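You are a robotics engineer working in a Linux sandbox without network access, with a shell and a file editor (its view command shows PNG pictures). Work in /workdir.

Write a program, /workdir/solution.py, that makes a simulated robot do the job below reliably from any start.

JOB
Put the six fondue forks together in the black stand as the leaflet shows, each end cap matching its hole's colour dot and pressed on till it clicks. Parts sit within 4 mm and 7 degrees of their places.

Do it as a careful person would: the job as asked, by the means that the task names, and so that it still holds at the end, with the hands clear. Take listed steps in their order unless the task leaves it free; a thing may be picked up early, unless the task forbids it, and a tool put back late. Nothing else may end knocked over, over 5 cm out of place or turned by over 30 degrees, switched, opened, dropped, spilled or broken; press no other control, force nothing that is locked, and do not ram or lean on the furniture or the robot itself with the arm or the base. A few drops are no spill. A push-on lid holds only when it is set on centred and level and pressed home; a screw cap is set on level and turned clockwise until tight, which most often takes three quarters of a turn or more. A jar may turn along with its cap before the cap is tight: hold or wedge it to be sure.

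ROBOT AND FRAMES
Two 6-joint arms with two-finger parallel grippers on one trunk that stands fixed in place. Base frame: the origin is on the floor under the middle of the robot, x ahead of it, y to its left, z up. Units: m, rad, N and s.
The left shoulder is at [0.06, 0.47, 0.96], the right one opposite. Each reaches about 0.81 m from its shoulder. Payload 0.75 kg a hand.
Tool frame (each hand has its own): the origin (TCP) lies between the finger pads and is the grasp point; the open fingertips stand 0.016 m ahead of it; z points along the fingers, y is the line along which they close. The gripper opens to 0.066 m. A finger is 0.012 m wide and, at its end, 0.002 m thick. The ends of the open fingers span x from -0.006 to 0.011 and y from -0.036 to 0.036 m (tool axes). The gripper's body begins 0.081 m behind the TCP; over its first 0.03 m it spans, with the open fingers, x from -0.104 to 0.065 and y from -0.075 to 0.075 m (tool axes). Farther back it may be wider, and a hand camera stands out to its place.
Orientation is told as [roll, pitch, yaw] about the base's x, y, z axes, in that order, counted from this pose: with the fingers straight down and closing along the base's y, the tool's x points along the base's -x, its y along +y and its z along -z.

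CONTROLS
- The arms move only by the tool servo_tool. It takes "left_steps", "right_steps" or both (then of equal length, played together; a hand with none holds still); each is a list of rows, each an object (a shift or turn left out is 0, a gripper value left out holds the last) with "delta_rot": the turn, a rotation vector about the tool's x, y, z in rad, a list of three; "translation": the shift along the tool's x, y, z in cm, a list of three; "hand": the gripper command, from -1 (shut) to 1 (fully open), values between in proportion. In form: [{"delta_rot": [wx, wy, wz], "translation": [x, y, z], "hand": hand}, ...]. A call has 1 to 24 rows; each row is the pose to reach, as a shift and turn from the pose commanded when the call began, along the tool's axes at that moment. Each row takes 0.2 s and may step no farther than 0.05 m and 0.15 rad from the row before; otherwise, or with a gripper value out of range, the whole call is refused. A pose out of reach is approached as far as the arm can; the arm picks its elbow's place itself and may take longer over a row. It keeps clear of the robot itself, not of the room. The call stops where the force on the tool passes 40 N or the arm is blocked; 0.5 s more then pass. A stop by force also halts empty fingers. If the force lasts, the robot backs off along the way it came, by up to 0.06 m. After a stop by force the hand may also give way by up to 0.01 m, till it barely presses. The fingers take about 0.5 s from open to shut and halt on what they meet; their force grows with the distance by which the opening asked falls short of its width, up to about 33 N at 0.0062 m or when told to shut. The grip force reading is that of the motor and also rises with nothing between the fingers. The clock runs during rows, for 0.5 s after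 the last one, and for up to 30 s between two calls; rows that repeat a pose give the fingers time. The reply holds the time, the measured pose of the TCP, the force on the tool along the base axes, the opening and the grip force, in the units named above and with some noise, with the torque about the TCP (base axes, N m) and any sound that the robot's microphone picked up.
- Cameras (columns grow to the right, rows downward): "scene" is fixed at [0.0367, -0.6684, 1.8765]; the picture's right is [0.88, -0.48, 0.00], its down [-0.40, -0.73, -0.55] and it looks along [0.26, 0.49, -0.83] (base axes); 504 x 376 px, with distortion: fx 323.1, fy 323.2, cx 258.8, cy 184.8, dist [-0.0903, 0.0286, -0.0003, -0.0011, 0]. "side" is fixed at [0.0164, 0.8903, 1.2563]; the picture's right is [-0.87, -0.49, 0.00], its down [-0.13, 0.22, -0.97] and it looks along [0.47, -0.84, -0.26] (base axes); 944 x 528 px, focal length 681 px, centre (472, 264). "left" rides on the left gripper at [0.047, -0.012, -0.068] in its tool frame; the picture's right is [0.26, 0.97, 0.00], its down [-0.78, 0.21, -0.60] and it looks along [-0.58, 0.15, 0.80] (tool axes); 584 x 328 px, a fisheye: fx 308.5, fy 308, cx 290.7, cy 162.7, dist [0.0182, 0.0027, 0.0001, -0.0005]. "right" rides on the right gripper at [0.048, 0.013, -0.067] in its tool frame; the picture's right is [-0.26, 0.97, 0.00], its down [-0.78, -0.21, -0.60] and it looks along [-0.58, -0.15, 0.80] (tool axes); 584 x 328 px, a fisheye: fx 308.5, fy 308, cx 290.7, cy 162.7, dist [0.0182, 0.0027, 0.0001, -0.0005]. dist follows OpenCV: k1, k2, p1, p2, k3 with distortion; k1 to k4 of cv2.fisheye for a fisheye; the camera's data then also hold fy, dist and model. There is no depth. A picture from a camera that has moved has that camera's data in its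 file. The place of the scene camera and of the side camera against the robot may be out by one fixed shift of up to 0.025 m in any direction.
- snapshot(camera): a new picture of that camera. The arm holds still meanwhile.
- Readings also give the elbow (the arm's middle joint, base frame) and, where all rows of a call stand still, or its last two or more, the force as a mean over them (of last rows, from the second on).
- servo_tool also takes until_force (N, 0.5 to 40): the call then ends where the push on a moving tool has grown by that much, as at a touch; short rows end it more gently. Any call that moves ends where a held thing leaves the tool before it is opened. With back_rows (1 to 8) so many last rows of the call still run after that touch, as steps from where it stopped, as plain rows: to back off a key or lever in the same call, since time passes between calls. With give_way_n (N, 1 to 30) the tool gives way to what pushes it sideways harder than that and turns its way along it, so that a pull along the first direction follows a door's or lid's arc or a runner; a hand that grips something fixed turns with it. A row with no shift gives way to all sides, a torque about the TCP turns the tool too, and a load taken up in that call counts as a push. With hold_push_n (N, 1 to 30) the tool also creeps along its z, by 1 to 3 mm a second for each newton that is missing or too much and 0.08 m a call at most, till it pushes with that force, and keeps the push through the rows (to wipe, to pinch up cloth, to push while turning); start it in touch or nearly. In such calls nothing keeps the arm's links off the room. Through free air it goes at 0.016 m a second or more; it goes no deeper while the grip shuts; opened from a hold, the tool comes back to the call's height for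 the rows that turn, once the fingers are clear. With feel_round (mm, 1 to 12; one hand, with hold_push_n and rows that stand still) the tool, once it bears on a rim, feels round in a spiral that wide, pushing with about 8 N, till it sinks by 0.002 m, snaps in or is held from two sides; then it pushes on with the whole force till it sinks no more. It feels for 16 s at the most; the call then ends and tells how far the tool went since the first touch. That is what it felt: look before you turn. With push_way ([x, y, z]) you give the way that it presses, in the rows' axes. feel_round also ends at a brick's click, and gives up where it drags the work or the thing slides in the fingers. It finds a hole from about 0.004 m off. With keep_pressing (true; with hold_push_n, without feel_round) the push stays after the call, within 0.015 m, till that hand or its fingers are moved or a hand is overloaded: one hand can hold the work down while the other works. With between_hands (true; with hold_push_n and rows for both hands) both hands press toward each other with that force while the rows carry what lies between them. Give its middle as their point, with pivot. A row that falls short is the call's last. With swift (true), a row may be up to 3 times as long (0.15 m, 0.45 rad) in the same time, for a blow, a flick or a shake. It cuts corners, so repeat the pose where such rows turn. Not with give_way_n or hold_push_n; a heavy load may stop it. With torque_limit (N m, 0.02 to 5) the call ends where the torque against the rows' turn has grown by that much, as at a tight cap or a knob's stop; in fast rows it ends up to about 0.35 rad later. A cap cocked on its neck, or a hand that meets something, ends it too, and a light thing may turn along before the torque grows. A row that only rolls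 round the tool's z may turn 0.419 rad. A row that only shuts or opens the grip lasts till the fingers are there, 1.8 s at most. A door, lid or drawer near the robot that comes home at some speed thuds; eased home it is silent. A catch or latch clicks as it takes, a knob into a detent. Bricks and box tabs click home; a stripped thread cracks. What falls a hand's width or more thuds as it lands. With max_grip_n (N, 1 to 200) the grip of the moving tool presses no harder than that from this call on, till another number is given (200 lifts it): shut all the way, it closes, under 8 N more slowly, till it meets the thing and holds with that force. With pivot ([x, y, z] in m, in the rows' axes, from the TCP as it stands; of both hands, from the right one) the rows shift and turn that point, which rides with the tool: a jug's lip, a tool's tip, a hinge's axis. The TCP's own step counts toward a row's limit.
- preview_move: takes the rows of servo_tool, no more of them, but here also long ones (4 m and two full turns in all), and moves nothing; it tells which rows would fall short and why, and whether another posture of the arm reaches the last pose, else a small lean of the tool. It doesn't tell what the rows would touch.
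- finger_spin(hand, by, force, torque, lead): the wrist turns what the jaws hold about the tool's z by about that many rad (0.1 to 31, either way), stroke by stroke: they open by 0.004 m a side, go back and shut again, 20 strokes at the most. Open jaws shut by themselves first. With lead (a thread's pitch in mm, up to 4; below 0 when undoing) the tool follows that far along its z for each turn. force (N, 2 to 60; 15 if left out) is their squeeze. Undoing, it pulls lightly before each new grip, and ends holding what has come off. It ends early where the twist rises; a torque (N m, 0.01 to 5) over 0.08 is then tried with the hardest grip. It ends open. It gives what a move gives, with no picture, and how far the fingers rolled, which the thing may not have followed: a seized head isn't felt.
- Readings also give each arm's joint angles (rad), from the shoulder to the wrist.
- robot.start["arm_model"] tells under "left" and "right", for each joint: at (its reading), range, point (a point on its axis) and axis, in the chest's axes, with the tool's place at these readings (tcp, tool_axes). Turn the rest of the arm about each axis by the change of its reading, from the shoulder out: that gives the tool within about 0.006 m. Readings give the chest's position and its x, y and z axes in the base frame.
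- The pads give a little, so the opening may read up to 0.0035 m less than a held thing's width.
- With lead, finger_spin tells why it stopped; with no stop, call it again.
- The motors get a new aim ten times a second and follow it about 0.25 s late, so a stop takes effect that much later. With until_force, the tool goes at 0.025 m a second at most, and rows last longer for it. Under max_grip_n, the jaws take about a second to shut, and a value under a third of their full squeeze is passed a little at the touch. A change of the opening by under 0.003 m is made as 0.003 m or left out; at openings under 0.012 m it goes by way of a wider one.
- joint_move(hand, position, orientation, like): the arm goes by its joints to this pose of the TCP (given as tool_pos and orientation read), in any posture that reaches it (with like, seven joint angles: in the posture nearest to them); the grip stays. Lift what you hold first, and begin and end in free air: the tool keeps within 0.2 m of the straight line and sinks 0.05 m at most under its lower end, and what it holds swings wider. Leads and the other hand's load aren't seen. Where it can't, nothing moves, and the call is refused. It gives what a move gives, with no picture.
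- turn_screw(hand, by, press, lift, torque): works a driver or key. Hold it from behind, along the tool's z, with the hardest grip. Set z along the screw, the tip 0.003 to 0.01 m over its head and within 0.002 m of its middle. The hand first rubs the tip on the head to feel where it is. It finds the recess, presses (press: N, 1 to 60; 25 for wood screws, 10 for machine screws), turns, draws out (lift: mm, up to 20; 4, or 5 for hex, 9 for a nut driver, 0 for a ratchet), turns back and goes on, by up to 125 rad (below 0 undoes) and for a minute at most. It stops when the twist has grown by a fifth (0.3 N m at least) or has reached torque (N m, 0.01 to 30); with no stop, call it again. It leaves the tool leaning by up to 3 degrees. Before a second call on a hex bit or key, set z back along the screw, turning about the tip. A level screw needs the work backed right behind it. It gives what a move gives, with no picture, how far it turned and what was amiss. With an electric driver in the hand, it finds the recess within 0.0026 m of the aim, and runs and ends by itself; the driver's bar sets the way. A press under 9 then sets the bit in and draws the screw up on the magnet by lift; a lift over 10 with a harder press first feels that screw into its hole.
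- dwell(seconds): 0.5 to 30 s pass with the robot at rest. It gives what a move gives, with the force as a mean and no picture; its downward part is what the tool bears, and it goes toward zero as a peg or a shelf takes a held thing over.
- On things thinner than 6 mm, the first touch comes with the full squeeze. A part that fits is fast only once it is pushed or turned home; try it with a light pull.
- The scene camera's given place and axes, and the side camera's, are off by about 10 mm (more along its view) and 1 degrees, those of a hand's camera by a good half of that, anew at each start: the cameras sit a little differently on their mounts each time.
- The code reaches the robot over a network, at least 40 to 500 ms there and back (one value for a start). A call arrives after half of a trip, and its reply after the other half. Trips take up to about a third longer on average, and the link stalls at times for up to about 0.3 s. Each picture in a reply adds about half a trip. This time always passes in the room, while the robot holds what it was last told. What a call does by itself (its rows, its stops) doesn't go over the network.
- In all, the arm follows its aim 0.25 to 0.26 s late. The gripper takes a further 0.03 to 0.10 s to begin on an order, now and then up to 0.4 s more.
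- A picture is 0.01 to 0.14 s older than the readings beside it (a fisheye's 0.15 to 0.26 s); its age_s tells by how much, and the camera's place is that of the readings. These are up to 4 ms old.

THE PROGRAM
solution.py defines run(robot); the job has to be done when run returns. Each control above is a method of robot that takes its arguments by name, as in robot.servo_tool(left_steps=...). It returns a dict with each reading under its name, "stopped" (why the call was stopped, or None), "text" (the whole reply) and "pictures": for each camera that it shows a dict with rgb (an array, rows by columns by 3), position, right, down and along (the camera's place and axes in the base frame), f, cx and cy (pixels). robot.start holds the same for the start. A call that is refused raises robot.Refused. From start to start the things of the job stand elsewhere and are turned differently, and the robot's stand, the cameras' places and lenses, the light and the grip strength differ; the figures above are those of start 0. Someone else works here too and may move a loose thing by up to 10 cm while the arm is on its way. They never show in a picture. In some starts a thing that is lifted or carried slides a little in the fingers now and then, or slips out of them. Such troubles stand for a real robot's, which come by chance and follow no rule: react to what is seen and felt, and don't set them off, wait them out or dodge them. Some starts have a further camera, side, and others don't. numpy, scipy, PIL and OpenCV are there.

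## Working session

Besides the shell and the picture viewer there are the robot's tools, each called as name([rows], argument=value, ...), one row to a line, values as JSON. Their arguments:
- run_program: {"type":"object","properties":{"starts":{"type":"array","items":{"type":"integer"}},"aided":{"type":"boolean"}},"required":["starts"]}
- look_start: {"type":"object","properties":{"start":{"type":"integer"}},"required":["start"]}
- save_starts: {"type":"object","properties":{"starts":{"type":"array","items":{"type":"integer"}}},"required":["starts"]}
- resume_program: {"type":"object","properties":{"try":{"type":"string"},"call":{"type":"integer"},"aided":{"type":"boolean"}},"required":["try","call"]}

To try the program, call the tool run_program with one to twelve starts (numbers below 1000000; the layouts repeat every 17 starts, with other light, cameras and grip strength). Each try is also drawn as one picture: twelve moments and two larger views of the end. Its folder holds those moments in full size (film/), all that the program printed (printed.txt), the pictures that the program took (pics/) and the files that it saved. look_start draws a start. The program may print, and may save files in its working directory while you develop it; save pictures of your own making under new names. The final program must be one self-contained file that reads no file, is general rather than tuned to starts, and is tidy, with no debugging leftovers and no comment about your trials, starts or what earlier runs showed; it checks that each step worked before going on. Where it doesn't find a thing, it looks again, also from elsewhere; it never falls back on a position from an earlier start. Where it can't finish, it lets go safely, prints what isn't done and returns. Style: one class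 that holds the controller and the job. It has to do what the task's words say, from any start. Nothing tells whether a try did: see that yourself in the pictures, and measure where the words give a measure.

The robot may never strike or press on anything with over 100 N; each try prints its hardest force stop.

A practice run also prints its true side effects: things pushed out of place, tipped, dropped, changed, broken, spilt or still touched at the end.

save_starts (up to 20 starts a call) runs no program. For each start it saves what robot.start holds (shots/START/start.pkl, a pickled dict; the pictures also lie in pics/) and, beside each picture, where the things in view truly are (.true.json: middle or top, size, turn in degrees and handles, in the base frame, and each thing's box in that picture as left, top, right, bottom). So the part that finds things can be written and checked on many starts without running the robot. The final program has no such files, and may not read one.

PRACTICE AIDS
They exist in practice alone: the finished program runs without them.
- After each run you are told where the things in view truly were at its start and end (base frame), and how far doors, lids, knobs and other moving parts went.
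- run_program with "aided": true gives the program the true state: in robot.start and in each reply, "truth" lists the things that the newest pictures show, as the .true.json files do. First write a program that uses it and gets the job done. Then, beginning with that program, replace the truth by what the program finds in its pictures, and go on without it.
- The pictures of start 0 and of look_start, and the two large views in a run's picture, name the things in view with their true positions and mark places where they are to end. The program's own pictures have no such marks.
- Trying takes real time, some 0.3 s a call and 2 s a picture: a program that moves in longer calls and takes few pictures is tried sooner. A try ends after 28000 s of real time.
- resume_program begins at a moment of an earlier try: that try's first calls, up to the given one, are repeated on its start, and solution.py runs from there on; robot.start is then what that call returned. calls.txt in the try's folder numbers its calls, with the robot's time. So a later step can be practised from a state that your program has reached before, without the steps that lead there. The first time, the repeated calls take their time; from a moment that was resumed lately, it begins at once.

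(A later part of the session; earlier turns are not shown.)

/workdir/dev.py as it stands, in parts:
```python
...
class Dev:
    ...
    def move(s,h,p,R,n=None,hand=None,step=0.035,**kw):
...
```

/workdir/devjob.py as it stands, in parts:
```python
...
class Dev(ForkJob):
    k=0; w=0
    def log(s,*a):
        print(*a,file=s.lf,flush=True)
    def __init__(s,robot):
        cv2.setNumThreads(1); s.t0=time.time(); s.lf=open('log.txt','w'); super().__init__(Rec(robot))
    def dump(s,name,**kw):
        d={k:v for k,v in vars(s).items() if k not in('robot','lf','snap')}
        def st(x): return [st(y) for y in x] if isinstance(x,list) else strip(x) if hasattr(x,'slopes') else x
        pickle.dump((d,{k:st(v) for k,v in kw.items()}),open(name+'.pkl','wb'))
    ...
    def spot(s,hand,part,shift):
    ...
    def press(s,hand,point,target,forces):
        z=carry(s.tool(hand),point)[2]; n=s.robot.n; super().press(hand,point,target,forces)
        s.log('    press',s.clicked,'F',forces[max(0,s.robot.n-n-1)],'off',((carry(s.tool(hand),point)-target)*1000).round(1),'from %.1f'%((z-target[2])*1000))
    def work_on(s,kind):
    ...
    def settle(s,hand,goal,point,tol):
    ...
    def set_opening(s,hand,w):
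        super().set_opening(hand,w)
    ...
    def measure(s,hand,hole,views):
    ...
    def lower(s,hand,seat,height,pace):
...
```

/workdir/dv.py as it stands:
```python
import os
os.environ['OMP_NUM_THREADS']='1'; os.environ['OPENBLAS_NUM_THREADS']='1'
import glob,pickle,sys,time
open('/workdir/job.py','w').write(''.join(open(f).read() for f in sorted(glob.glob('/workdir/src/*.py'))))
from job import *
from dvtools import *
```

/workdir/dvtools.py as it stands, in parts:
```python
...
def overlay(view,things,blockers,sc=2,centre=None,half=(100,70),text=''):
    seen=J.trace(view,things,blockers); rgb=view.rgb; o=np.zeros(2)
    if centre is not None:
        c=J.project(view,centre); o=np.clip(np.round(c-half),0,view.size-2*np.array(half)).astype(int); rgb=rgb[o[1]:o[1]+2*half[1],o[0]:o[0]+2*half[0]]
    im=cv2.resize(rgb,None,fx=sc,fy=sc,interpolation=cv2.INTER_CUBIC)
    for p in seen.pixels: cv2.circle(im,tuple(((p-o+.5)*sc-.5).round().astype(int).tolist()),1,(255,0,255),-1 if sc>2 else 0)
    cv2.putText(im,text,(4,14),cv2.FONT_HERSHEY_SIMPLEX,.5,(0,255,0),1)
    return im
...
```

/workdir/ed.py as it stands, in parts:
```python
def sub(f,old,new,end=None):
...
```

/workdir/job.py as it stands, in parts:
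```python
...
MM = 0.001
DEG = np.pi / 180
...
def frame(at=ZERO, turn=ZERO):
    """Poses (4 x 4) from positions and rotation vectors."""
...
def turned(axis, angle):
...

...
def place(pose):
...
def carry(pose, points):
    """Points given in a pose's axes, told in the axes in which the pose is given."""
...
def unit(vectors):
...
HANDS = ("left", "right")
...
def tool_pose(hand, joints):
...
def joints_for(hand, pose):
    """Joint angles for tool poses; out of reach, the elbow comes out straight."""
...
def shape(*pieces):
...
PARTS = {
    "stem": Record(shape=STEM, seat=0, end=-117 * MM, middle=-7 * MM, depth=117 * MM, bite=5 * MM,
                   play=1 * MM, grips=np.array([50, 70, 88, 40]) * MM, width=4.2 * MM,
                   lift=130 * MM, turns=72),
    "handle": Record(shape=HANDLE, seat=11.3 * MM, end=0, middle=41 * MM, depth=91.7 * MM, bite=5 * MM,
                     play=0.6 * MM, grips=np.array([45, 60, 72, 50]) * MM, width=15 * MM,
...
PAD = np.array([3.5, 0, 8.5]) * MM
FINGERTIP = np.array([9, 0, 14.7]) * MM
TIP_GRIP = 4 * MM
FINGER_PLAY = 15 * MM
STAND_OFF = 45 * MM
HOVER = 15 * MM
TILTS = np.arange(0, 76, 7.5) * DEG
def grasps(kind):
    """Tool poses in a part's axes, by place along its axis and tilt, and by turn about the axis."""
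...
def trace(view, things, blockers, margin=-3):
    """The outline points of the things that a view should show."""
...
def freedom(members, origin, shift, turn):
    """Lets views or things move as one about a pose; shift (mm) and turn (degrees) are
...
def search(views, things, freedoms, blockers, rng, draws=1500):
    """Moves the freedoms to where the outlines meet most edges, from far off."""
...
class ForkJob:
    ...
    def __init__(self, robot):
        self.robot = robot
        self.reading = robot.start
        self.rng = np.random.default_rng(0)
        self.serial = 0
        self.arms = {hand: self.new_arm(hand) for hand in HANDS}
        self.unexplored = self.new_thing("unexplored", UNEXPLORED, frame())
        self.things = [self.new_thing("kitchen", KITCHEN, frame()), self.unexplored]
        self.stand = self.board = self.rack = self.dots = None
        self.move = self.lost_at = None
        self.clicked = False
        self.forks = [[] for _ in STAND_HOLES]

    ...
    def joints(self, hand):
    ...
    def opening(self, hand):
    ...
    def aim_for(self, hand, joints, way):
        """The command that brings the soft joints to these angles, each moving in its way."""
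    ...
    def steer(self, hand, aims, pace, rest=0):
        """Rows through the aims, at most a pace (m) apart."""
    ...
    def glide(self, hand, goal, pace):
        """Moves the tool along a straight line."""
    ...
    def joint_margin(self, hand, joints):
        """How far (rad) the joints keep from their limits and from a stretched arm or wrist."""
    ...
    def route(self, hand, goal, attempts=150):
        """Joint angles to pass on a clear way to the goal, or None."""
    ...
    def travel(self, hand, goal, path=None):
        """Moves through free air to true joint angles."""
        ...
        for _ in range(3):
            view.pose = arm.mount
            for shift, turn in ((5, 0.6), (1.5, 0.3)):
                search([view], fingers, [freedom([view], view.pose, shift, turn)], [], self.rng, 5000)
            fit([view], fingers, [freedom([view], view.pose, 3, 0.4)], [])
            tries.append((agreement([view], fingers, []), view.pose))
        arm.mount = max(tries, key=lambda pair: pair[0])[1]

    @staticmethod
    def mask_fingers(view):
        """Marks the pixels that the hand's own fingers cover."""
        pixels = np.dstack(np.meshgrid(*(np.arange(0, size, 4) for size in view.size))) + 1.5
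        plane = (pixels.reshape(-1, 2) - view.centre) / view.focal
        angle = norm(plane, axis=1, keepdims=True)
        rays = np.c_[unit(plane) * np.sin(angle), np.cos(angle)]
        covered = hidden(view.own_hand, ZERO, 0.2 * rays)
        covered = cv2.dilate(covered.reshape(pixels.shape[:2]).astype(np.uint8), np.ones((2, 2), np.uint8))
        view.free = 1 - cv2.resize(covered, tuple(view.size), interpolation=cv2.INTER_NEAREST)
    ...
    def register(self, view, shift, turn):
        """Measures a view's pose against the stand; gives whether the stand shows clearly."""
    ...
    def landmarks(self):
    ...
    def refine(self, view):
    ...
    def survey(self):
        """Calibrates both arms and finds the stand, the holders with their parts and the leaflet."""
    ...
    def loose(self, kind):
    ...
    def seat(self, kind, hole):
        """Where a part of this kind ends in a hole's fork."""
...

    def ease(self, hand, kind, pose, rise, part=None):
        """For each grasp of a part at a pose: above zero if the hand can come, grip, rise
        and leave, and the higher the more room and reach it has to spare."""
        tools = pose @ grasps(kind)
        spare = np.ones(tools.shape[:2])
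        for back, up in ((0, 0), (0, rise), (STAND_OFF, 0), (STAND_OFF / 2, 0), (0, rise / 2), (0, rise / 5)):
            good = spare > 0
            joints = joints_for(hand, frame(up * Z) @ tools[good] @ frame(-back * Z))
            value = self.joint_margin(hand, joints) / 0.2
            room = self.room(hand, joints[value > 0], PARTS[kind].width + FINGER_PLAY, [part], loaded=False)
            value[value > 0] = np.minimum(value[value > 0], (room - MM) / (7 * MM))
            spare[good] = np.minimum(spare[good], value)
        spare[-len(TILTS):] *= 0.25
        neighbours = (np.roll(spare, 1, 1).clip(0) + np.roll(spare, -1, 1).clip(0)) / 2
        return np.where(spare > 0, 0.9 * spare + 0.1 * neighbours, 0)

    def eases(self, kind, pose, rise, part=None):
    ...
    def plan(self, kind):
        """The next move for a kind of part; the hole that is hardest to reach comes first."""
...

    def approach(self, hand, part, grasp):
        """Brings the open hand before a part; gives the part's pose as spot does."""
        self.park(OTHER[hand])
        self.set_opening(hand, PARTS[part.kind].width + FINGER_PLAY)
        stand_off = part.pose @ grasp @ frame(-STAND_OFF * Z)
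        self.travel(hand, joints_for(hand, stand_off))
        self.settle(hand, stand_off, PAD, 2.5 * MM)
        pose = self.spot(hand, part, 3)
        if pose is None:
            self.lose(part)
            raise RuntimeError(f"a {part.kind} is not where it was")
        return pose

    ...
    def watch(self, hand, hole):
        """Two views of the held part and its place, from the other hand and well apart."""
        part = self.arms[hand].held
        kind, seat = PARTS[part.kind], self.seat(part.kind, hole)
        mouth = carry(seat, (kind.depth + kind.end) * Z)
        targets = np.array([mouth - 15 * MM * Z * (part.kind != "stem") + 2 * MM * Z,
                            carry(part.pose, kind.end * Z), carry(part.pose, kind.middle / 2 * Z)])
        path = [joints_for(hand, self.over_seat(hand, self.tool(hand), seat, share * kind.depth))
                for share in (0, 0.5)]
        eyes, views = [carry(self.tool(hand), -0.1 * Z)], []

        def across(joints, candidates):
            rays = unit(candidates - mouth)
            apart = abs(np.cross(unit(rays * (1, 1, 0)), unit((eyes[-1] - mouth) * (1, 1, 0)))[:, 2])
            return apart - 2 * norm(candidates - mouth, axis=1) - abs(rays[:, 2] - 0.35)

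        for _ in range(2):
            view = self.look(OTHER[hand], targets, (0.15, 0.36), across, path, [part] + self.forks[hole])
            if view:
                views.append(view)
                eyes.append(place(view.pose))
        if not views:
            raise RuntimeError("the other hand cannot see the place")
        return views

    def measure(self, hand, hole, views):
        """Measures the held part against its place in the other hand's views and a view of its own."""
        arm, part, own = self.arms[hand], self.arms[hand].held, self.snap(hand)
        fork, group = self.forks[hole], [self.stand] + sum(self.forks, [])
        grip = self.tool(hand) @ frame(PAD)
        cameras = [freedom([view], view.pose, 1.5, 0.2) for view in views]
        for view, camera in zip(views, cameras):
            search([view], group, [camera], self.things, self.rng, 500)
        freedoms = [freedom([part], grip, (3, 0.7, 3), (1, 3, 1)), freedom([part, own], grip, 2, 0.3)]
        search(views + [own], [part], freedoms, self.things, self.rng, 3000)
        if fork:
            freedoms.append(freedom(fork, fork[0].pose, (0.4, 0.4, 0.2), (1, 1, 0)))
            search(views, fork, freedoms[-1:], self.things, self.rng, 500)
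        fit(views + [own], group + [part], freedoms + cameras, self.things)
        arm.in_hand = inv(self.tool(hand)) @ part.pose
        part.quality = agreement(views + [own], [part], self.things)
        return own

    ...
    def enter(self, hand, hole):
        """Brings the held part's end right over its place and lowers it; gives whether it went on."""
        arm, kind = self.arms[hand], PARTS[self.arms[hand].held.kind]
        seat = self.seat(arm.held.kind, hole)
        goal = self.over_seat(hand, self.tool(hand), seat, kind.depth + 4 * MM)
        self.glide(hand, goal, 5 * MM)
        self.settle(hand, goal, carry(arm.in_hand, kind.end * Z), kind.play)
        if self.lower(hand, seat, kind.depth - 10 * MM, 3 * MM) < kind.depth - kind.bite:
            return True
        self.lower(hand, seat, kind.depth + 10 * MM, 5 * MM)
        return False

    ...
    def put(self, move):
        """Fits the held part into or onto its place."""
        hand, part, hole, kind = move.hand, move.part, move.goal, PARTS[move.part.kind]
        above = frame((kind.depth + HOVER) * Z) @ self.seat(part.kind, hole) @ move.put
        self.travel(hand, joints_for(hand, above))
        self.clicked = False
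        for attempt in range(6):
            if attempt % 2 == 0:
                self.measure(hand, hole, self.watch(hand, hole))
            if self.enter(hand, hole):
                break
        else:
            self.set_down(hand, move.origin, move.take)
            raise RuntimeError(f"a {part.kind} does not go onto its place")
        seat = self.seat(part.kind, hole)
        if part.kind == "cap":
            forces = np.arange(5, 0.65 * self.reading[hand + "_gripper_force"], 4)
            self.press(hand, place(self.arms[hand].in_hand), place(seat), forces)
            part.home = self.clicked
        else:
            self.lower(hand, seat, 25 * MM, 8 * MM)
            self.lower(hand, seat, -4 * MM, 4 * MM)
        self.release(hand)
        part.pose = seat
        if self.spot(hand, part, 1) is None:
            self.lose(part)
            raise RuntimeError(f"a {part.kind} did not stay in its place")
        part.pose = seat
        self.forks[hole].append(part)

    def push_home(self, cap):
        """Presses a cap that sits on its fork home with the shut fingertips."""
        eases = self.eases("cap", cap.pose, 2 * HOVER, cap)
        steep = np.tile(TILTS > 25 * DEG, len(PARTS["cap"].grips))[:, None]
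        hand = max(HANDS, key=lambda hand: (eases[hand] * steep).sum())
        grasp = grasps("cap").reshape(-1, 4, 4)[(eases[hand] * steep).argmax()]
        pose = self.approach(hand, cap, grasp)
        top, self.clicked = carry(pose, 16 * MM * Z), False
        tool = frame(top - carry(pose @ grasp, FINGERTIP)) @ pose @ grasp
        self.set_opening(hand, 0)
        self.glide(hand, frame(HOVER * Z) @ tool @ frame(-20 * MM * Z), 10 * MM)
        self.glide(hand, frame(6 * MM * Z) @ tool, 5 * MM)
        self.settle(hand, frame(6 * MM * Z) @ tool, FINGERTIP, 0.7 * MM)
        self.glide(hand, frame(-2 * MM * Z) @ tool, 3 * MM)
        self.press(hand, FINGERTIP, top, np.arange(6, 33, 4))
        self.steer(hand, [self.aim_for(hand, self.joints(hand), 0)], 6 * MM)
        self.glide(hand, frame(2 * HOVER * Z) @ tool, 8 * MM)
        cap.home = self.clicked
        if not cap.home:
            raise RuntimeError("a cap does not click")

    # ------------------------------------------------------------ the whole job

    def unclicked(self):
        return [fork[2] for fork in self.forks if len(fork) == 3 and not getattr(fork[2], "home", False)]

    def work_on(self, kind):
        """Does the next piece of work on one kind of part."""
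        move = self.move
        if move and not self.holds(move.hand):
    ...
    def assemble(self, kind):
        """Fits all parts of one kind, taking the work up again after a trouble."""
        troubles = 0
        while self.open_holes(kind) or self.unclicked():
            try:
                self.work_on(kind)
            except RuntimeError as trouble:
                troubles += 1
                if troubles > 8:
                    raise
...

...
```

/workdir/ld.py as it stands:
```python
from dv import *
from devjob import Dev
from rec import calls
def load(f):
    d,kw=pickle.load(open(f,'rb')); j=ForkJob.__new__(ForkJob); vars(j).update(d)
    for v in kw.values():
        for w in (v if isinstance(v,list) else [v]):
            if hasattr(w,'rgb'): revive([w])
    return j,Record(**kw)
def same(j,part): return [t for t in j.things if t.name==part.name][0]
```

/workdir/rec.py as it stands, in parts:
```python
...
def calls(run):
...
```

```bash
cd /workdir && sed -n '/^w21/,/^w23/p' runs/014_start7/log.txt | cut -c1-250; ls runs/014_start7 | grep -E "03[0-5]"; python3 -c "
import cv2,numpy as np
I=[cv2.imread('runs/014_start7/%03d_meas.jpg'%k) for k in (33,34)]
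cv2.imwrite('t.jpg',np.vstack(I))"
```

```text
w21 call 410
[31 c410 1071s/1181s] PLAN handle left handle 146 [383. 158. 912.] -> 3 ease 1.01 tilt 15 h 72
    settle [-0.5  0.3 -1.6] -> [-0.5  0.3 -1.6] ang 0.39 n 0
[32 c415 1081s/1191s]  spot handle q 0.92 moved [-1.2  0.6  0. ]  true-est [-0.6 -0.7 -0. ] tilt 0 
    settle [-0.3  0.2 -3.1] -> [-0.2 -0.1 -0.5] ang 0.60 n 3
    grip 13.0 mm 28 N
w22 call 422
[33 c432 1120s/1232s]  meas q [0.87 0.74 0.72] off [ -0.4   0.6 106. ] -> [  0.5   2.5 106.4] tilt 0.4 seat 1.4 eyes [(157, 87, 15), (273, 25, 19), (107, -4, 37)] true-est [-0.7  0.5  0.2] tilt 0
    settle [ 1.  -0.1 -0.2] -> [0.4 0.2 1.3] ang 0.32 n 7
    lower to 82: [-1.   0.  91.3] F [3.6, -4.5, 4.3] w 13.0
    lower to 102: [ -1.2   0.4 101.7] F [-4.1, 5.9, -3.3] w 13.0
    settle [-0.  -0.5 -1.4] -> [-0.   0.1 -1.1] ang 0.31 n 1
    lower to 82: [-0.9 -0.2 91.2] F [3.8, -5.6, 4.8] w 13.0
    lower to 102: [ -0.3   0.3 101.7] F [-3.8, 5.5, -3.2] w 13.0
[34 c454 1176s/1290s]  meas q [0.95 0.73 0.76] off [ -0.3   0.3 101.7] -> [ -2.2   4.7 100.3] tilt 1.9 seat 3.1 eyes [(175, 85, 15), (292, 22, 19), (102, -6, 34)] true-est [-1.7 -0.3  1.2] tilt 2
    settle [ 1.4 -0.2 -0.7] -> [-0.4  0.1 -0.4] ang 0.20 n 6
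    lower to 82: [ 0.8  0.4 83.1] F [3.6, -5.2, 3.7] w 13.0
    lower to 25: [ 1.  -0.8 26.2] F [-2.1, 1.2, 0.4] w 13.0
    lower to -4: [ 3.  -1.8  1.7] F [-1.7, -1.4, 4.9] w 13.0
    !! None {'heard': 'thud, thud'}
[35 c469 1215s/1329s]  spot handle q -0.06 moved [0. 0. 0.] FAIL  
    TROUBLE a handle did not stay in its place
w23 call 469
030_meas.jpg
030_meas.pkl
031_spot.jpg
031_spot.pkl
032_spot.jpg
032_spot.pkl
033_meas.jpg
033_meas.pkl
034_meas.jpg
034_meas.pkl
035_spot.jpg
035_spot.pkl
```

View /workdir/t.jpg

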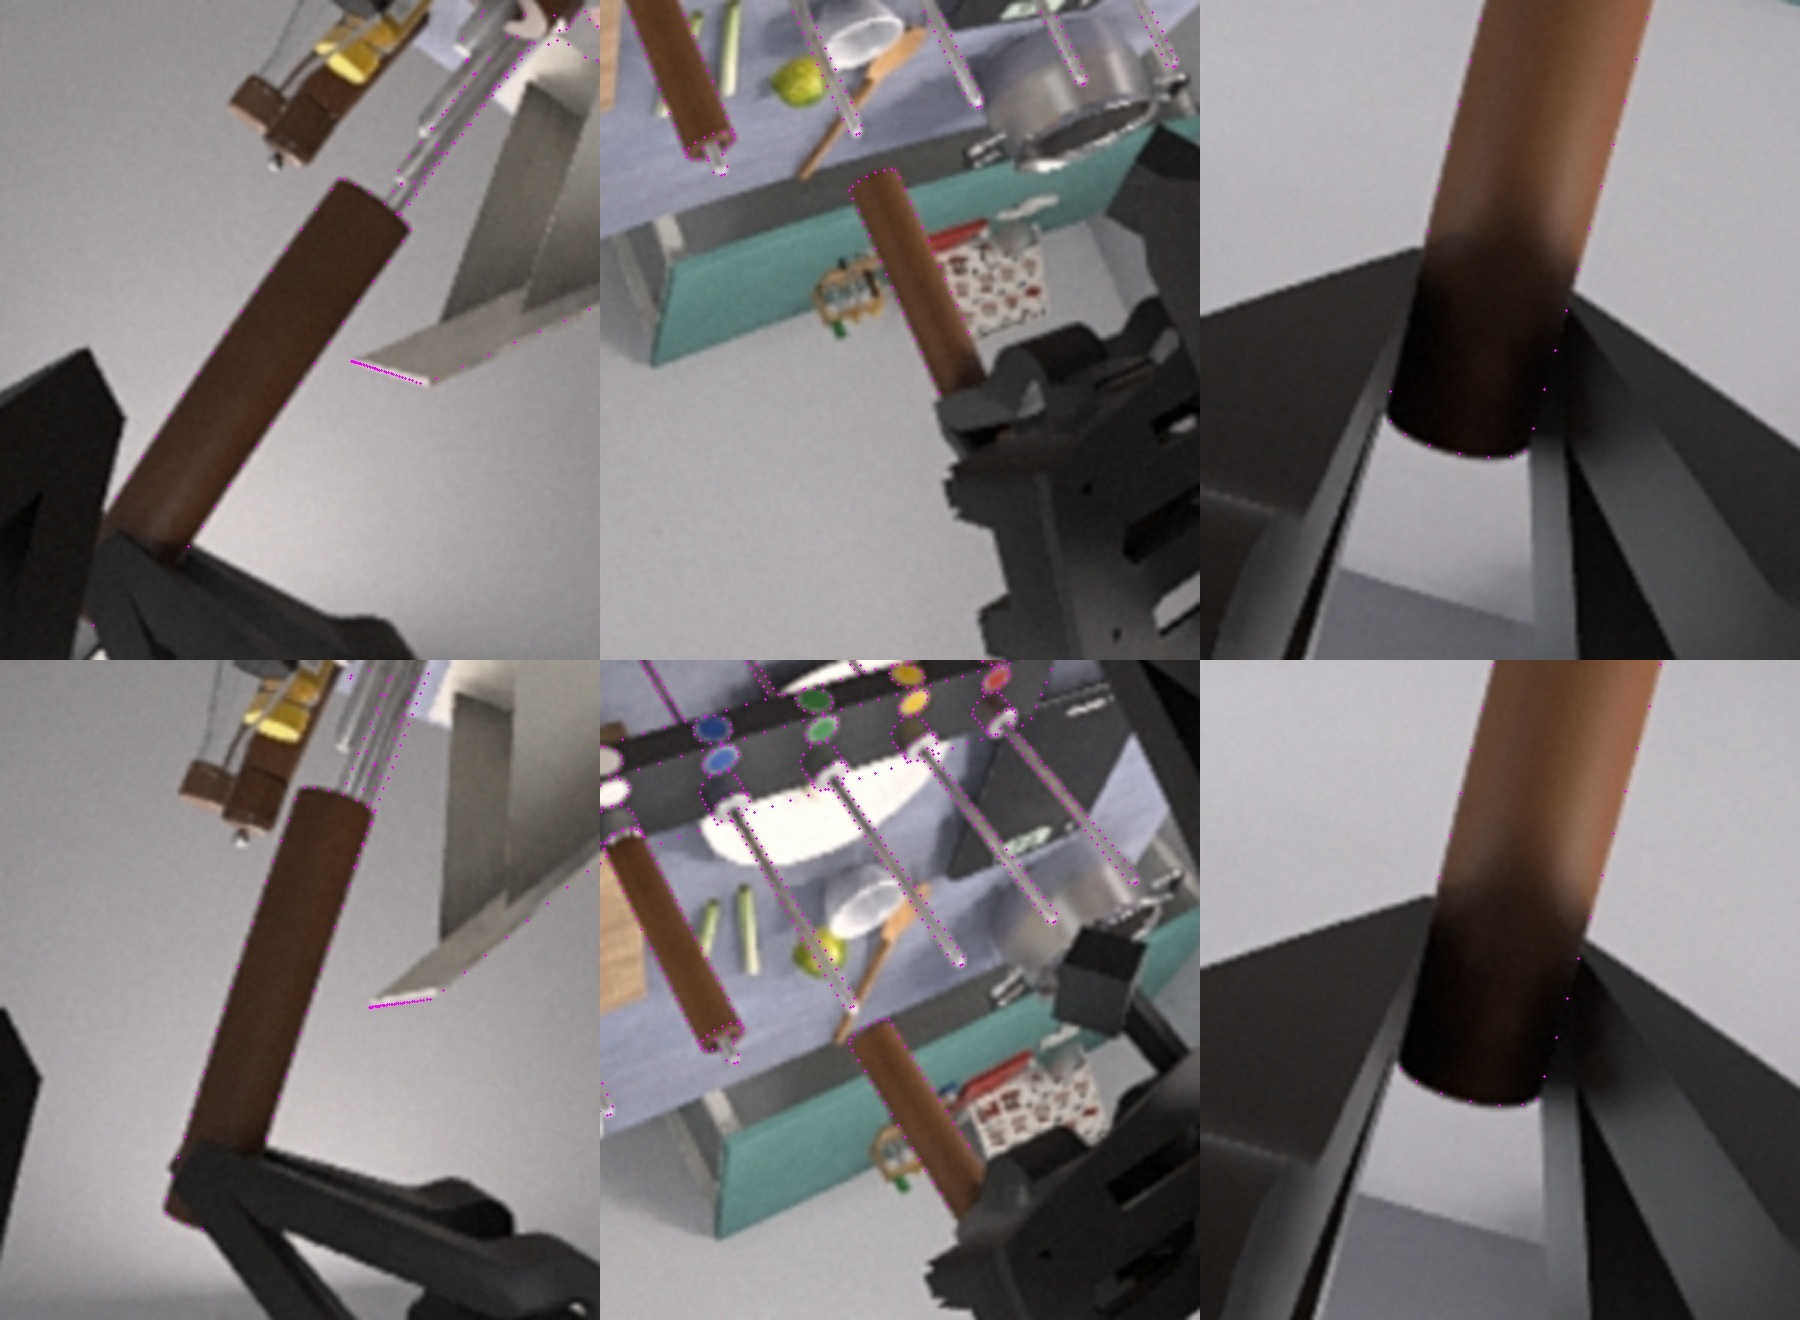

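```bash
cd /workdir && cat > t12.py <<'E'
from ld import *
import glob,re
for run in ('014_start2','014_start5','014_start6','014_start7','014_start13'):
    C=calls('runs/'+run); last={}
    S=[t for t in C[0][2]['truth'] if t['name']=='fork stand'][0]; ts=frame((*S['centre'][:2],.9),S['yaw']*DEG*Z)
    seq=[[] for _ in range(6)]
    for c in C:
        if c[0]=='snapshot':
            for t in c[2].get('truth') or []:
                p=carry(inv(ts),np.array(t['centre']))*1000
                if t['name']=='fork stem' and abs(p[1])<8 and abs(p[2]-133)<4 and abs(p[0])<120:
                    k=int(np.argmin(abs(ROW-p[0]))); e=(round(p[0]-ROW[k]),round(p[1]),t['tilt'])
                    if not seq[k] or seq[k][-1]!=e: seq[k].append(e)
    print(run,S['yaw'],seq)
E
python3 t12.py; python3 - <<'E'
import re,glob
for f in sorted(glob.glob('/workdir/runs/014_start*/log.txt')):
    L=open(f).read().split('\n'); kind=None; out=[]
    for i,l in enumerate(L):
        if 'PLAN' in l: kind=l.split('PLAN ')[1][:4]
        if ' meas ' in l:
            e=eval(re.search(r'eyes (\[.*?\])',l).group(1)); nxt=[x for x in L[i+1:i+6] if 'lower to' in x]
            fail=len(nxt)>1 and re.search(r'lower to (102|127|19):',nxt[1]) is not None
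            out.append('%s%s(%d,%d)'%('FAIL ' if fail else '',kind[0],e[0][1],e[1][1]))
    print(f[14:27],' '.join(out))
E
```

```text
014_start2 -90.0 [[(0, 0, 0)], [(0, 0, 0)], [(0, 0, 0)], [(0, 0, 0)], [(0, 0, 0)], [(0, 0, 0)]]
014_start5 -94.0 [[(0, 0, 0), (0, 1, 0)], [(0, 0, 0), (0, 1, 0)], [(0, 0, 0), (0, 1, 0)], [(0, 0, 0), (-1, 0, 0), (0, 0, 0)], [(-1, 1, 0), (0, 1, 0)], [(-1, 1, 0)]]
014_start6 -91.0 [[(0, -1, 0), (1, -1, 0)], [(0, -1, 0), (1, 0, 0)], [(0, 0, 0)], [(0, 0, 0)], [(1, 1, 0), (1, 0, 0)], [(0, 1, 0), (1, 1, 0), (0, 1, 0)]]
014_start7 -90.0 [[(0, 0, 0)], [(0, 0, 0)], [(0, 0, 0)], [(0, 0, 0)], [(0, 0, 0)], [(0, 0, 0)]]
014_start13 -90.0 [[(0, 0, 0)], [(0, 0, 0)], [(0, 0, 0)], [(0, 0, 0)], [(0, 0, 0)], [(0, 0, 0)]]
014_start13/l FAIL s(-41,-10) s(-57,-21) FAIL s(-68,-7) s(-62,-5) FAIL s(-66,-3) s(-68,-11) h(-80,-15) h(-69,-17) h(-79,-26) h(-81,-36) h(-70,-48) h(-79,-33) c(-56,13) c(-74,-11) c(-35,4) c(-49,-8) c(-63,-15) c(-68,-29)
014_start2/lo s(66,9) s(76,28) s(65,12) s(57,23) s(70,25) s(55,19) s(70,27) s(58,14) s(75,25) s(63,18) FAIL s(-44,7) h(63,16) h(87,24) h(61,12) h(61,9) h(59,25) h(47,75) c(51,9)
014_start5/lo s(76,42) s(-40,6) s(-44,0) s(-59,-21) s(-54,-7) s(-54,-15) h(82,26) h(72,19) h(76,26) h(80,30) h(-73,-17) h(-81,-11) c(53,17) c(61,0) c(49,4) c(-69,19) c(-67,3) c(-70,-2)
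014_start6/lo s(70,12) s(64,16) s(74,33) s(78,23) s(62,23) s(76,25) h(73,15) h(71,19) h(72,33) h(76,33) h(62,9) h(51,79) c(57,18) c(44,104) c(62,37) c(50,12) c(61,10)
014_start7/lo s(37,101) s(-58,-15) s(71,31) s(-53,2) s(58,19) s(-48,-2) s(53,19) s(84,35) FAIL s(-44,-7) s(-46,-9) h(67,14) FAIL h(87,25) h(85,22) h(63,17) h(57,16) h(72,22) h(86,29)
014_start8/lo 
```

```bash
cd /workdir && grep -v settle runs/014_start6/log.txt | tail -32 | cut -c1-200; grep -B8 -A12 "not where" runs/014_start13/log.txt | cut -c1-220
```

```text
[55 c682 1673s/1822s]  meas q [0.71 0.57 0.62] off [ 3.  -1.1 28.3] -> [ 3.2 -1.6 27.2] tilt 0.6 seat 0.5 eyes [(183, 61, 4), (275, 10, 9), (101, -19, 20)] true-est [ 0.1 -0.3  0.5] tilt 1
    lower to -1: [-0.3 -0.9  1.4] F [6.8, -4.5, 3.0] w 13.8
    !! None {'heard': 'snap'}
    press True F 13.0 off [-0.7  0.7 -0. ] from 1.5
[56 c695 1718s/1868s]  spot cap q 0.66 moved [-1.1  0.1  0. ]  true-est [-0.2 -0.5  0.7] tilt 0 2
w38 call 695
[56 c695 1718s/1874s] PLAN cap right cap 858 [560. -48. 900.] -> [0.4  0.11 0.91] ease 0.18 tilt 38 h 12
    TROUBLE the right arm finds no clear way
w39 call 697
[56 c697 1725s/1891s] PLAN cap right cap 858 [560. -48. 900.] -> [0.4  0.11 0.91] ease 0.18 tilt 38 h 12
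    TROUBLE the right arm finds no clear way
w40 call 698
[56 c698 1732s/1909s] PLAN cap right cap 858 [560. -48. 900.] -> [0.4  0.11 0.91] ease 0.18 tilt 38 h 12
    TROUBLE the right arm finds no clear way
w41 call 699
[56 c699 1744s/1931s] PLAN cap right cap 858 [560. -48. 900.] -> [0.4  0.11 0.91] ease 0.18 tilt 38 h 12
    TROUBLE the right arm finds no clear way
w42 call 700
[56 c700 1750s/1948s] PLAN cap right cap 858 [560. -48. 900.] -> [0.4  0.11 0.91] ease 0.18 tilt 38 h 12
    TROUBLE the right arm finds no clear way
w43 call 701
[56 c701 1757s/1965s] PLAN cap right cap 858 [560. -48. 900.] -> [0.4  0.11 0.91] ease 0.18 tilt 38 h 12
    TROUBLE the right arm finds no clear way
w44 call 702
[56 c702 1763s/1982s] PLAN cap right cap 858 [560. -48. 900.] -> [0.4  0.11 0.91] ease 0.18 tilt 38 h 12
    TROUBLE the right arm finds no clear way
w45 call 703
[56 c703 1772s/2000s] PLAN cap right cap 858 [560. -48. 900.] -> [0.4  0.11 0.91] ease 0.18 tilt 38 h 12
    TROUBLE the right arm finds no clear way
w46 call 704
[56 c704 1777s/2017s] PLAN cap right cap 858 [560. -48. 900.] -> [0.4  0.11 0.91] ease 0.18 tilt 38 h 12
    TROUBLE the right arm finds no clear way
    keep cap 813 [ 330. -232.  907.] axis [-0.82 -0.57 -0.02] 1 true-est [-0.1 -0.3 -0.2] tilt 90
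    keep cap 789 [327.  14. 908.] axis [0. 0. 1.] 2 true-est [0.4 0.9 0. ] tilt 0
    keep cap 765 [ 445. -181.  908.] axis [0. 0. 1.] 3 
    keep cap 792 [324. -40. 908.] axis [0. 0. 1.] 4 
w26 call 480
[38 c480 1100s/1208s] PLAN cap right cap 771 [ 360. -152.  912.] -> 0 ease 0.33 tilt 30 h 12
    settle [-0.7  0.6 -1.6] -> [-0.7  0.6 -1.6] ang 0.42 n 0
[39 c484 1108s/1216s]  spot cap q 0.15 moved [7.1 4.4 0. ] FAIL true-est [17.7 14.9  0. ] tilt 0 5
    TROUBLE a cap is not where it was
w27 call 484
[40 c488 1115s/1226s]  identify 1 0.66 [('0.73', [384, -132, 920], '', 0), ('0.67', [354, -90, 920], '', 4), ('0.53', [563, -205, 908], '', 4), ('0.48', [379, -146, 920], '', None), ('0.41', [279, 118, 907], 'L', 4), ('0
    keep cap 862 [ 384. -132.  920.] axis [0. 0. 1.] 0 true-est [ 1.1 -0.5  0. ] tilt 0
w28 call 488
[40 c488 1115s/1230s] PLAN cap right cap 862 [ 384. -132.  912.] -> 0 ease 0.33 tilt 30 h 12
    settle [-1.2  1.1  1.2] -> [-1.2  1.1  1.2] ang 0.24 n 0
[41 c492 1125s/1241s]  spot cap q 0.67 moved [ 3.3 -1.2  0. ]  true-est [-2.2  0.7  0. ] tilt 0 0
    settle [ 0.2 -1.5  0.2] -> [-0.5  0.5 -0.3] ang 0.42 n 3
    grip 13.9 mm 32 N
w29 call 499
[42 c509 1168s/1285s]  meas q [0.71 0.77 0.55] off [ 2.6  2.  28.6] -> [ 2.1  0.3 29.3] tilt 1.4 seat 0.4 eyes [(149, -56, 21), (226, 13, 14), (108, 57, 16)] true-est [ 0.7 -0.3 -0.7] tilt 0
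    settle [ 0.  -0.3  0.5] -> [ 0.  -0.3  0.5] ang 0.28 n 0
```

```bash
cd /workdir && cat > t13.py <<'E'
from ld import *
import sys,glob
# stand-only qualities for the true and shifted hypotheses
for run in sys.argv[1:]:
    j,a=load('runs/%s/survey.pkl'%run); allthings=j.things
    for k,v in enumerate(a.views[:8]):
        out=[]
        for things in (allthings[:3],allthings):
            j.things=things; p0=v.pose.copy(); q=[]
            for step in (-1,0,1):
                v.pose=frame(step*.042*j.stand.pose[:3,0])@p0
                j.register(v,12,2.5); q.append('%.2f(%3.0f)'%(v.quality,1000*(place(v.pose)-place(p0))@j.stand.pose[:3,0]))
            v.pose=p0; out.append(' '.join(q))
        print(run,k,v.hand[0],'  |  '.join(out),flush=True)
E
time python3 t13.py 014_start8 014_start2 014_start5
```

```text
014_start8 0 l 0.32(-33) 0.46(  2) 0.67( 27)  |  0.44(-23) 0.70( 18) 0.70( 18)
014_start8 1 l 0.47(-23) 0.49(-13) 0.51( 23)  |  0.33(-38) 0.30(  2) 0.33( 28)
014_start8 2 l 0.53( -5) 0.53( -2) 0.54(  1)  |  0.58(  0) 0.58(  0) 0.58(  0)
014_start8 3 l 0.37(-41) 0.63( 38) 0.63( 38)  |  0.32(-25) 0.64( 37) 0.64( 37)
014_start8 4 r 0.60(  0) 0.60(  1) 0.60(  1)  |  0.59( -0) 0.59( -0) 0.59( -0)
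014_start8 5 r 0.48(  0) 0.48(  1) 0.48(  1)  |  0.48(  0) 0.48(  0) 0.48(  0)
014_start8 6 r 0.46(  0) 0.46(  0) 0.37( 36)  |  0.53( -0) 0.53(  0) 0.53(  0)
014_start8 7 r 0.49( -1) 0.49( -0) 0.49(  0)  |  0.45(-46) 0.58(  0) 0.58(  0)
014_start2 0 l 0.64( -2) 0.65(  1) 0.65(  1)  |  0.69( -0) 0.69( -0) 0.69( -0)
014_start2 1 l 0.53( -0) 0.53( -0) 0.53(  1)  |  0.59( -0) 0.59( -0) 0.59(  0)
014_start2 2 l 0.47( -5) 0.47( -3) 0.47(  4)  |  0.57( -0) 0.57(  0) 0.57(  0)
014_start2 3 l 0.64( -2) 0.64( -2) 0.64( -2)  |  0.65( -0) 0.65( -0) 0.65( -0)
014_start2 4 r 0.61(  2) 0.61(  2) 0.61(  2)  |  0.64(  0) 0.64(  0) 0.64( -0)
014_start2 5 r 0.53(  1) 0.53(  1) 0.53(  2)  |  0.65( -0) 0.65(  0) 0.65( -0)
014_start2 6 r 0.50( -0) 0.50(  0) 0.50(  1)  |  0.62(  0) 0.62(  0) 0.47( 43)
014_start2 7 r 0.52( -0) 0.52(  0) 0.52(  0)  |  0.59( -0) 0.59( -0) 0.59( -0)
014_start5 0 l 0.69( -2) 0.69( -1) 0.69( -1)  |  0.69( -0) 0.69( -0) 0.69(  0)
014_start5 1 l 0.54( -3) 0.54( -1) 0.54(  1)  |  0.64( -0) 0.64( -0) 0.64(  0)
014_start5 2 l 0.48( -2) 0.48( -3) 0.48( -1)  |  0.42(-18) 0.54( -0) 0.54(  0)
014_start5 3 l 0.63( -1) 0.63(  0) 0.63(  1)  |  0.73(  0) 0.73( -0) 0.52( 42)
014_start5 4 r 0.66( -0) 0.67( -0) 0.67( -0)  |  0.64( -0) 0.64(  0) 0.64(  0)
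014_start5 5 r 0.54(  1) 0.53(  2) 0.52(  3)  |  0.54(-44) 0.65( -0) 0.65( -0)
014_start5 6 r 0.36(  1) 0.36(  1) 0.33( 32)  |  0.54(  0) 0.54( -0) 0.43( 38)
014_start5 7 r 0.56(  1) 0.56(  1) 0.56(  2)  |  0.67( -0) 0.67( -0) 0.51( 44)
real	0m43.423s
user	0m43.049s
sys	0m2.350s
```

```bash
cd /workdir && cat ed.py && cat > e1.py <<'E'
from ed import sub
sub('d_','    def route(self, hand, goal, attempts=150):','''    def route(self, hand, goal, attempts=250):
        """Joint angles to pass on a clear way to the goal, or None. Chains of random steps
        grow from both ends till two of them can be joined; the room asked for grows with
        the distance from the ends, and shrinks as attempts fail."""
        start, arm, rng = self.joints(hand), self.arms[hand], self.rng
        ends = place(tool_pose(hand, np.array([start, goal])))

        def room(joints):
            return self.room(hand, joints, self.opening(hand), other_at=[self.joints(OTHER[hand])])

        def clear(a, b, care=1.0):
            path = np.linspace(a, b, int(abs(b - a).max() / 0.025) + 3)
            apart = norm(place(tool_pose(hand, path))[:, None] - ends, axis=2)
            wanted = np.minimum((slacks + 0.25 * care ** 2 * apart).min(1), 0.02 * care)
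            return (room(path[::5]) > wanted[::5]).all() and (room(path) > wanted).all()

        def aside(joints):
            spread, tool = rng.uniform(0.2, 1.6), tool_pose(hand, joints)
            shift = rng.normal(size=3) * 0.05 + (-0.02, 0, 0.06) - 0.04 * tool[:3, 2]
            moved = joints_for(hand, frame(spread * shift) @ tool)
            if rng.random() < 0.5:
                moved[3:] = joints[3:] + spread * rng.normal(size=3) * 0.1
            return np.clip(moved, JOINT_LOW + arm.offset + 0.05, JOINT_HIGH + arm.offset)

        slacks = room(np.array([start, goal])) - 2 * MM
        if clear(start, goal):
            return [goal]
        chains = [[start]], [[goal]]
        for attempt in range(2 * attempts):
            own, others = chains[attempt % 2], chains[1 - attempt % 2]
            chain, care = own[rng.integers(len(own)) * (rng.random() < 0.6)], max(0.4, 1 - attempt / 300)
            via = aside(chain[-1])
            if clear(chain[-1], via, care):
                own.append(chain + [via])
                for partner in others[:1] + others[1:][-2:]:
                    if clear(via, partner[-1], care):
                        path = own[-1] + partner[::-1]
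                        return (path[::-1] if attempt % 2 else path)[1:]
        return None

''',end='    def travel(')
sub('e_','    def register(self, view, shift, turn):','''    def register(self, view, shift, turn, steps=(0,)):
        """Measures a view's pose against the stand; gives whether the stand shows clearly.
        The row of holes repeats, so the pose may be tried some steps along it as well."""
        guess, tries = view.pose, []
        for step in steps:
            view.pose = frame(step * PITCH * MM * self.stand.pose[:3, 0]) @ guess
            for share in (1, 0.25):
                search([view], self.landmarks(), [freedom([view], view.pose, share * shift, share * turn)],
                       self.things, self.rng)
            self.refine(view)
            tries.append((view.quality, view.pose))
        view.pose = max(tries, key=lambda pair: pair[0])[1]
        return self.refine(view)

''',end='    def landmarks(')
sub('e_','if self.register(view, 12, 2) and','if self.register(view, 12, 2, (-1, 0, 1)) and')
sub('e_','*((12, 2.5) if rough else (5, 0.8))','*((12, 2.5, (-1, 0, 1)) if rough else (5, 0.8))')
sub('b_','ROW = (np.arange(6) - 2.5) * 42','PITCH = 42\nROW = (np.arange(6) - 2.5) * PITCH')
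sub('f_','''        groups = [[holder] + self.loose(kind) for''','''        for view in views:
            if view.quality < 0.5:
                arm = self.arms[view.hand]
                view.pose = tool_pose(view.hand, view.read + arm.offset) @ arm.mount
                self.register(view, 10, 2, (-1, 0, 1))
        views = [view for view in views if view.quality > 0.4]
        groups = [[holder] + self.loose(kind) for''')
sub('f_','''        leaflet.quality = quality
''','')
E
python3 e1.py && python3 -c "import dv" && cat > t14.py <<'E'
from ld import *
import time
j,a=load('runs/014_start6/w39.pkl')
cap=j.loose('cap')[0]; print(place(cap.pose))
t=time.time(); m=j.plan('cap'); print(m.hand,m.ease,time.time()-t)
E=j.eases('cap',cap.pose,.035,cap)
j.reading[m.hand+'_gripper_width']=.03
for h in HANDS:
    print(h,(E[h]>0).sum(),E[h].max())
G=grasps('cap').reshape(-1,4,4); e=E['right'].ravel(); idx=np.flatnonzero(e>0)
for k in [None]*3+list(j.rng.choice(idx,8)):
    g=m.take if k is None else G[k]
    goal=joints_for('right',cap.pose@g@frame(-STAND_OFF*Z)); t=time.time(); p=j.route('right',goal)
    print(k,k and '%.2f'%e[k],(cap.pose@g)[:3,2],goal,p and len(p),'%.1f s'%(time.time()-t))
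E
python3 t14.py
```

```text
def sub(f,old,new,end=None):
    p='/workdir/src/'+f if '/' not in f else f
    if not p.endswith('.py'):
        import glob; p=glob.glob(p+'*.py')[0]
    s=open(p).read()
    assert s.count(old)==1,(f,s.count(old),old[:60])
    i=s.index(old); j=i+len(old) if end is None else s.index(end,i+len(old))
    open(p,'w').write(s[:i]+new+s[j:])
[ 0.56 -0.05  0.9 ]
right 0.1821684582214391 6.185548305511475
left 0 0.0
right 8 0.2591293166570416
None None [ 0.16  0.78 -0.61] [ 0.46  0.65  1.25  0.98  0.85 -1.43] 2 1.0 s
None None [ 0.16  0.78 -0.61] [ 0.46  0.65  1.25  0.98  0.85 -1.43] 8 1.8 s
None None [ 0.16  0.78 -0.61] [ 0.46  0.65  1.25  0.98  0.85 -1.43] 3 1.5 s
1633 0.03 [ 0.16  0.78 -0.61] [ 0.46  0.64  1.26  0.98  0.85 -1.44] 6 1.2 s
1693 0.04 [ 0.15  0.69 -0.71] [ 0.49  0.67  1.13  0.74  0.93 -1.2 ] 3 0.8 s
973 0.26 [ 0.16  0.78 -0.61] [ 0.46  0.65  1.25  0.98  0.85 -1.43] 3 1.9 s
1812 0.04 [ 0.15  0.48 -0.87] [ 0.58  0.77  0.8   0.35  1.17 -0.75] 3 0.2 s
1693 0.04 [ 0.15  0.69 -0.71] [ 0.49  0.67  1.13  0.74  0.93 -1.2 ] 2 0.4 s
1093 0.24 [ 0.13  0.6  -0.79] [ 0.53  0.73  0.94  0.54  1.06 -1.  ] 2 0.1 s
1093 0.24 [ 0.13  0.6  -0.79] [ 0.53  0.73  0.94  0.54  1.06 -1.  ] 2 0.1 s
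1093 0.24 [ 0.13  0.6  -0.79] [ 0.53  0.73  0.94  0.54  1.06 -1.  ] 2 0.3 s
```

```bash
cd /workdir && cat > e2.py <<'E'
from ed import sub
sub('g_','    def ease(self, hand, kind, pose, rise, part=None):','''    def ease(self, hand, tools, opening, rise, part):
        """For a table of tool poses at a part: above zero if the hand can come, rise and leave,
        and the higher the more room and reach it has to spare. After a trouble, chance has a say."""
        spare = np.ones(tools.shape[:2])
        for back, up in ((0, 0), (0, rise), (STAND_OFF, 0), (STAND_OFF / 2, 0), (0, rise / 2), (0, rise / 5)):
            good = spare > 0
            joints = joints_for(hand, frame(up * Z) @ tools[good] @ frame(-back * Z))
            value = self.joint_margin(hand, joints) / 0.2
            room = self.room(hand, joints[value > 0], opening, [part], loaded=False)
            value[value > 0] = np.minimum(value[value > 0], (room - MM) / (7 * MM))
            spare[good] = np.minimum(spare[good], value)
        neighbours = (np.roll(spare, 1, 1).clip(0) + np.roll(spare, -1, 1).clip(0)) / 2
        chance = self.rng.uniform(1 - self.unrest, 1, spare.shape)
        return np.where(spare > 0, 0.9 * spare + 0.1 * neighbours, 0) * chance

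    def eases(self, kind, pose, rise, part=None):
        """For each hand, the ease of every grasp of a part at a pose; the fingertips count less."""
        tools, opening = pose @ grasps(kind), PARTS[kind].width + FINGER_PLAY
        worth = np.where(np.arange(len(tools)) < len(tools) - len(TILTS), 1, 0.25)[:, None]
        return {hand: worth * self.ease(hand, tools, opening, rise, part) for hand in HANDS}

''',end='    @staticmethod\n    def moves')
sub('g_','    def approach(self, hand, part, grasp):','''    def approach(self, hand, part, grasp, shift=3):''')
sub('g_','pose = self.spot(hand, part, 3)','pose = self.spot(hand, part, shift)')
sub('g_','''            apart = abs(np.cross(unit(rays * (1, 1, 0)), unit((eyes[-1] - mouth) * (1, 1, 0)))[:, 2])
''','''            level = unit(rays * (1, 1, 0))
            apart = abs(np.cross(level, unit((eyes[-1] - mouth) * (1, 1, 0)))[:, 2])
            lined_up = np.maximum(0, 0.45 - abs(level @ self.stand.pose[:3, 1]))
            chance = 0.3 * self.unrest * self.rng.normal(size=len(rays))
            return apart - 5 * lined_up - 2 * norm(candidates - mouth, axis=1) - abs(rays[:, 2] - 0.35) + chance
''',end='\n        for _ in range(2):')
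sub('g_','''        """Two views of the held part and its place, from the other hand and well apart."""''','''        """Two views of the held part and its place from the other hand: well apart, and not
        along the row, where the forks would hide one another."""''')
sub('g_','''        grip = self.tool(hand) @ frame(PAD)
''','''        grip = self.tool(hand) @ frame(PAD)
        for member in fork:
            member.pose = self.seat(member.kind, hole)
''')
sub('g_','(0.4, 0.4, 0.2), (1, 1, 0)))','(0.5, 0.5, 0.2), (0.15, 0.15, 0)))')
sub('g_','self.lower(hand, seat, kind.depth + 10 * MM, 5 * MM)','self.lower(hand, seat, kind.depth + HOVER, 5 * MM)')
sub('g_','''        for attempt in range(6):
            if attempt % 2 == 0:
                self.measure(hand, hole, self.watch(hand, hole))
            if self.enter(hand, hole):
                break
''','''        for _ in range(5):
            self.measure(hand, hole, self.watch(hand, hole))
            if self.enter(hand, hole):
                break
            self.unrest = 0.6
''')
sub('g_','forces = np.arange(5, 0.65 * self.reading[hand + "_gripper_force"], 4)','forces = np.linspace(5, 0.72 * self.reading[hand + "_gripper_force"], 5)')
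sub('g_','''        part.pose = seat
        self.forks[hole].append(part)
''','''        part.pose, self.unrest = seat, 0
        self.forks[hole].append(part)
''')
sub('g_','    def push_home(self, cap):','''    def push_home(self, cap):
        """Presses a cap that sits on its fork home with the flat underside of the shut fingers."""
        top = frame(16 * MM * Z)
        tilts = turned(Y, np.pi / 2 + UNDERSIDE_SLOPE + np.array([0, 7, 14]) * DEG)[:, None]
        poses = top @ turned(Z, np.arange(0, 360, 6) * DEG) @ tilts @ frame(-UNDERSIDE)
        eases = np.array([self.ease(hand, cap.pose @ poses, 0, 2 * HOVER, cap) for hand in HANDS])
        eases *= np.array([1, 0.3, 0.1])[:, None]
        side, row, column = np.unravel_index(eases.argmax(), eases.shape)
        if not eases.any():
            raise RuntimeError("no hand can press a cap home")
        hand, self.clicked = HANDS[side], False
        pose = self.approach(hand, cap, frame(-HOVER * Z) @ poses[row, column], 0.5)
        tool = pose @ poses[row, column]
        self.glide(hand, frame(HOVER * Z) @ tool @ frame(-STAND_OFF * Z), 10 * MM)
        self.set_opening(hand, 0)
        self.glide(hand, frame(HOVER * Z) @ tool, 10 * MM)
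        self.settle(hand, frame(7 * MM * Z) @ tool, UNDERSIDE, MM)
        self.glide(hand, frame(-4 * MM * Z) @ tool, 3 * MM)
        self.press(hand, UNDERSIDE, place(pose), np.arange(6, 33, 4))
        self.steer(hand, [self.aim_for(hand, self.joints(hand), 0)], 6 * MM)
        self.glide(hand, frame(2 * HOVER * Z) @ tool, 8 * MM)
        cap.home = self.clicked
        if not cap.home:
            raise RuntimeError("a cap does not click")

''',end='    # ------------------------------------------------------------ the whole job')
sub('g_','''                troubles += 1
''','''                troubles, self.unrest = troubles + 1, 0.6
''')
sub('b_','FINGERTIP = np.array([9, 0, 14.7]) * MM','UNDERSIDE, UNDERSIDE_SLOPE = np.array([11.5, 0, -2]) * MM, 10.6 * DEG')
sub('d_','''        self.clicked = False
''','''        self.clicked, self.unrest = False, 0
''')
sub('/workdir/dvtools.py',"    seen=J.trace(view,things,blockers); rgb","    seen=J.trace(view,things,blockers) if things else J.Record(pixels=[]); rgb")
sub('/workdir/devjob.py',"cv2.setNumThreads(1)\n        s.t0","cv2.setNumThreads(1); vars(s).setdefault('unrest',0)\n        s.t0")
sub('/workdir/ld.py',"vars(j).update(d)","vars(j).update(d); vars(j).setdefault('unrest',0)")
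E
python3 e2.py; grep -n "clicked = False" src/*.py; python3 -c "import dv"; cat solution.py; cat dv.py
```

```text
src/g_work.py:241:        self.clicked = False
import sys; sys.path.insert(0,'/workdir')
import os; os.environ['OMP_NUM_THREADS']='1'; os.environ['OPENBLAS_NUM_THREADS']='1'
from devjob import *
import traceback
def run(robot):
    job=Dev(robot)
    try: job.run()
    except Exception: print(traceback.format_exc()[-500:])
    print(job.stamp())
import os
os.environ['OMP_NUM_THREADS']='1'; os.environ['OPENBLAS_NUM_THREADS']='1'
import glob,pickle,sys,time
open('/workdir/job.py','w').write(''.join(open(f).read() for f in sorted(glob.glob('/workdir/src/*.py'))))
from job import *
from dvtools import *
```

```bash
cd /workdir && python3 - <<'E'
from ed import sub
sub('/workdir/devjob.py',"        z=carry(s.tool(hand),point)[2]; n=s.robot.n;","        if s.lazy and s.arms[hand].held and s.move.goal%2==0: forces=forces[:1]\n        z=carry(s.tool(hand),point)[2]; n=s.robot.n;")
sub('/workdir/devjob.py',"k=0; w=0","k=0; w=0; lazy=False")
sub('/workdir/devjob.py',"'from %.1f'%((z-target[2])*1000))","'from %.1f'%((z-target[2])*1000),s.reading[hand+'_wrist_force'])")
E
sed -i 's/    job=Dev(robot)/    job=Dev(robot); job.lazy=True/' solution.py; python3 -c "import dv"; cat > t15.py <<'E'
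from ld import *
j,a=load('runs/014_start2/w38.pkl')
class Stop(Exception): pass
def app(hand,cap,grasp,shift): print(hand,(cap.pose@grasp)[:3,2],joints_for(hand,cap.pose@grasp)); raise Stop
j.approach=app
try: j.push_home(j.unclicked()[0])
except Stop: pass
E
python3 t15.py
```

```text
left [ 0.96 -0.19 -0.19] [-0.84  0.38  1.29  1.4   0.64 -1.5 ]
```

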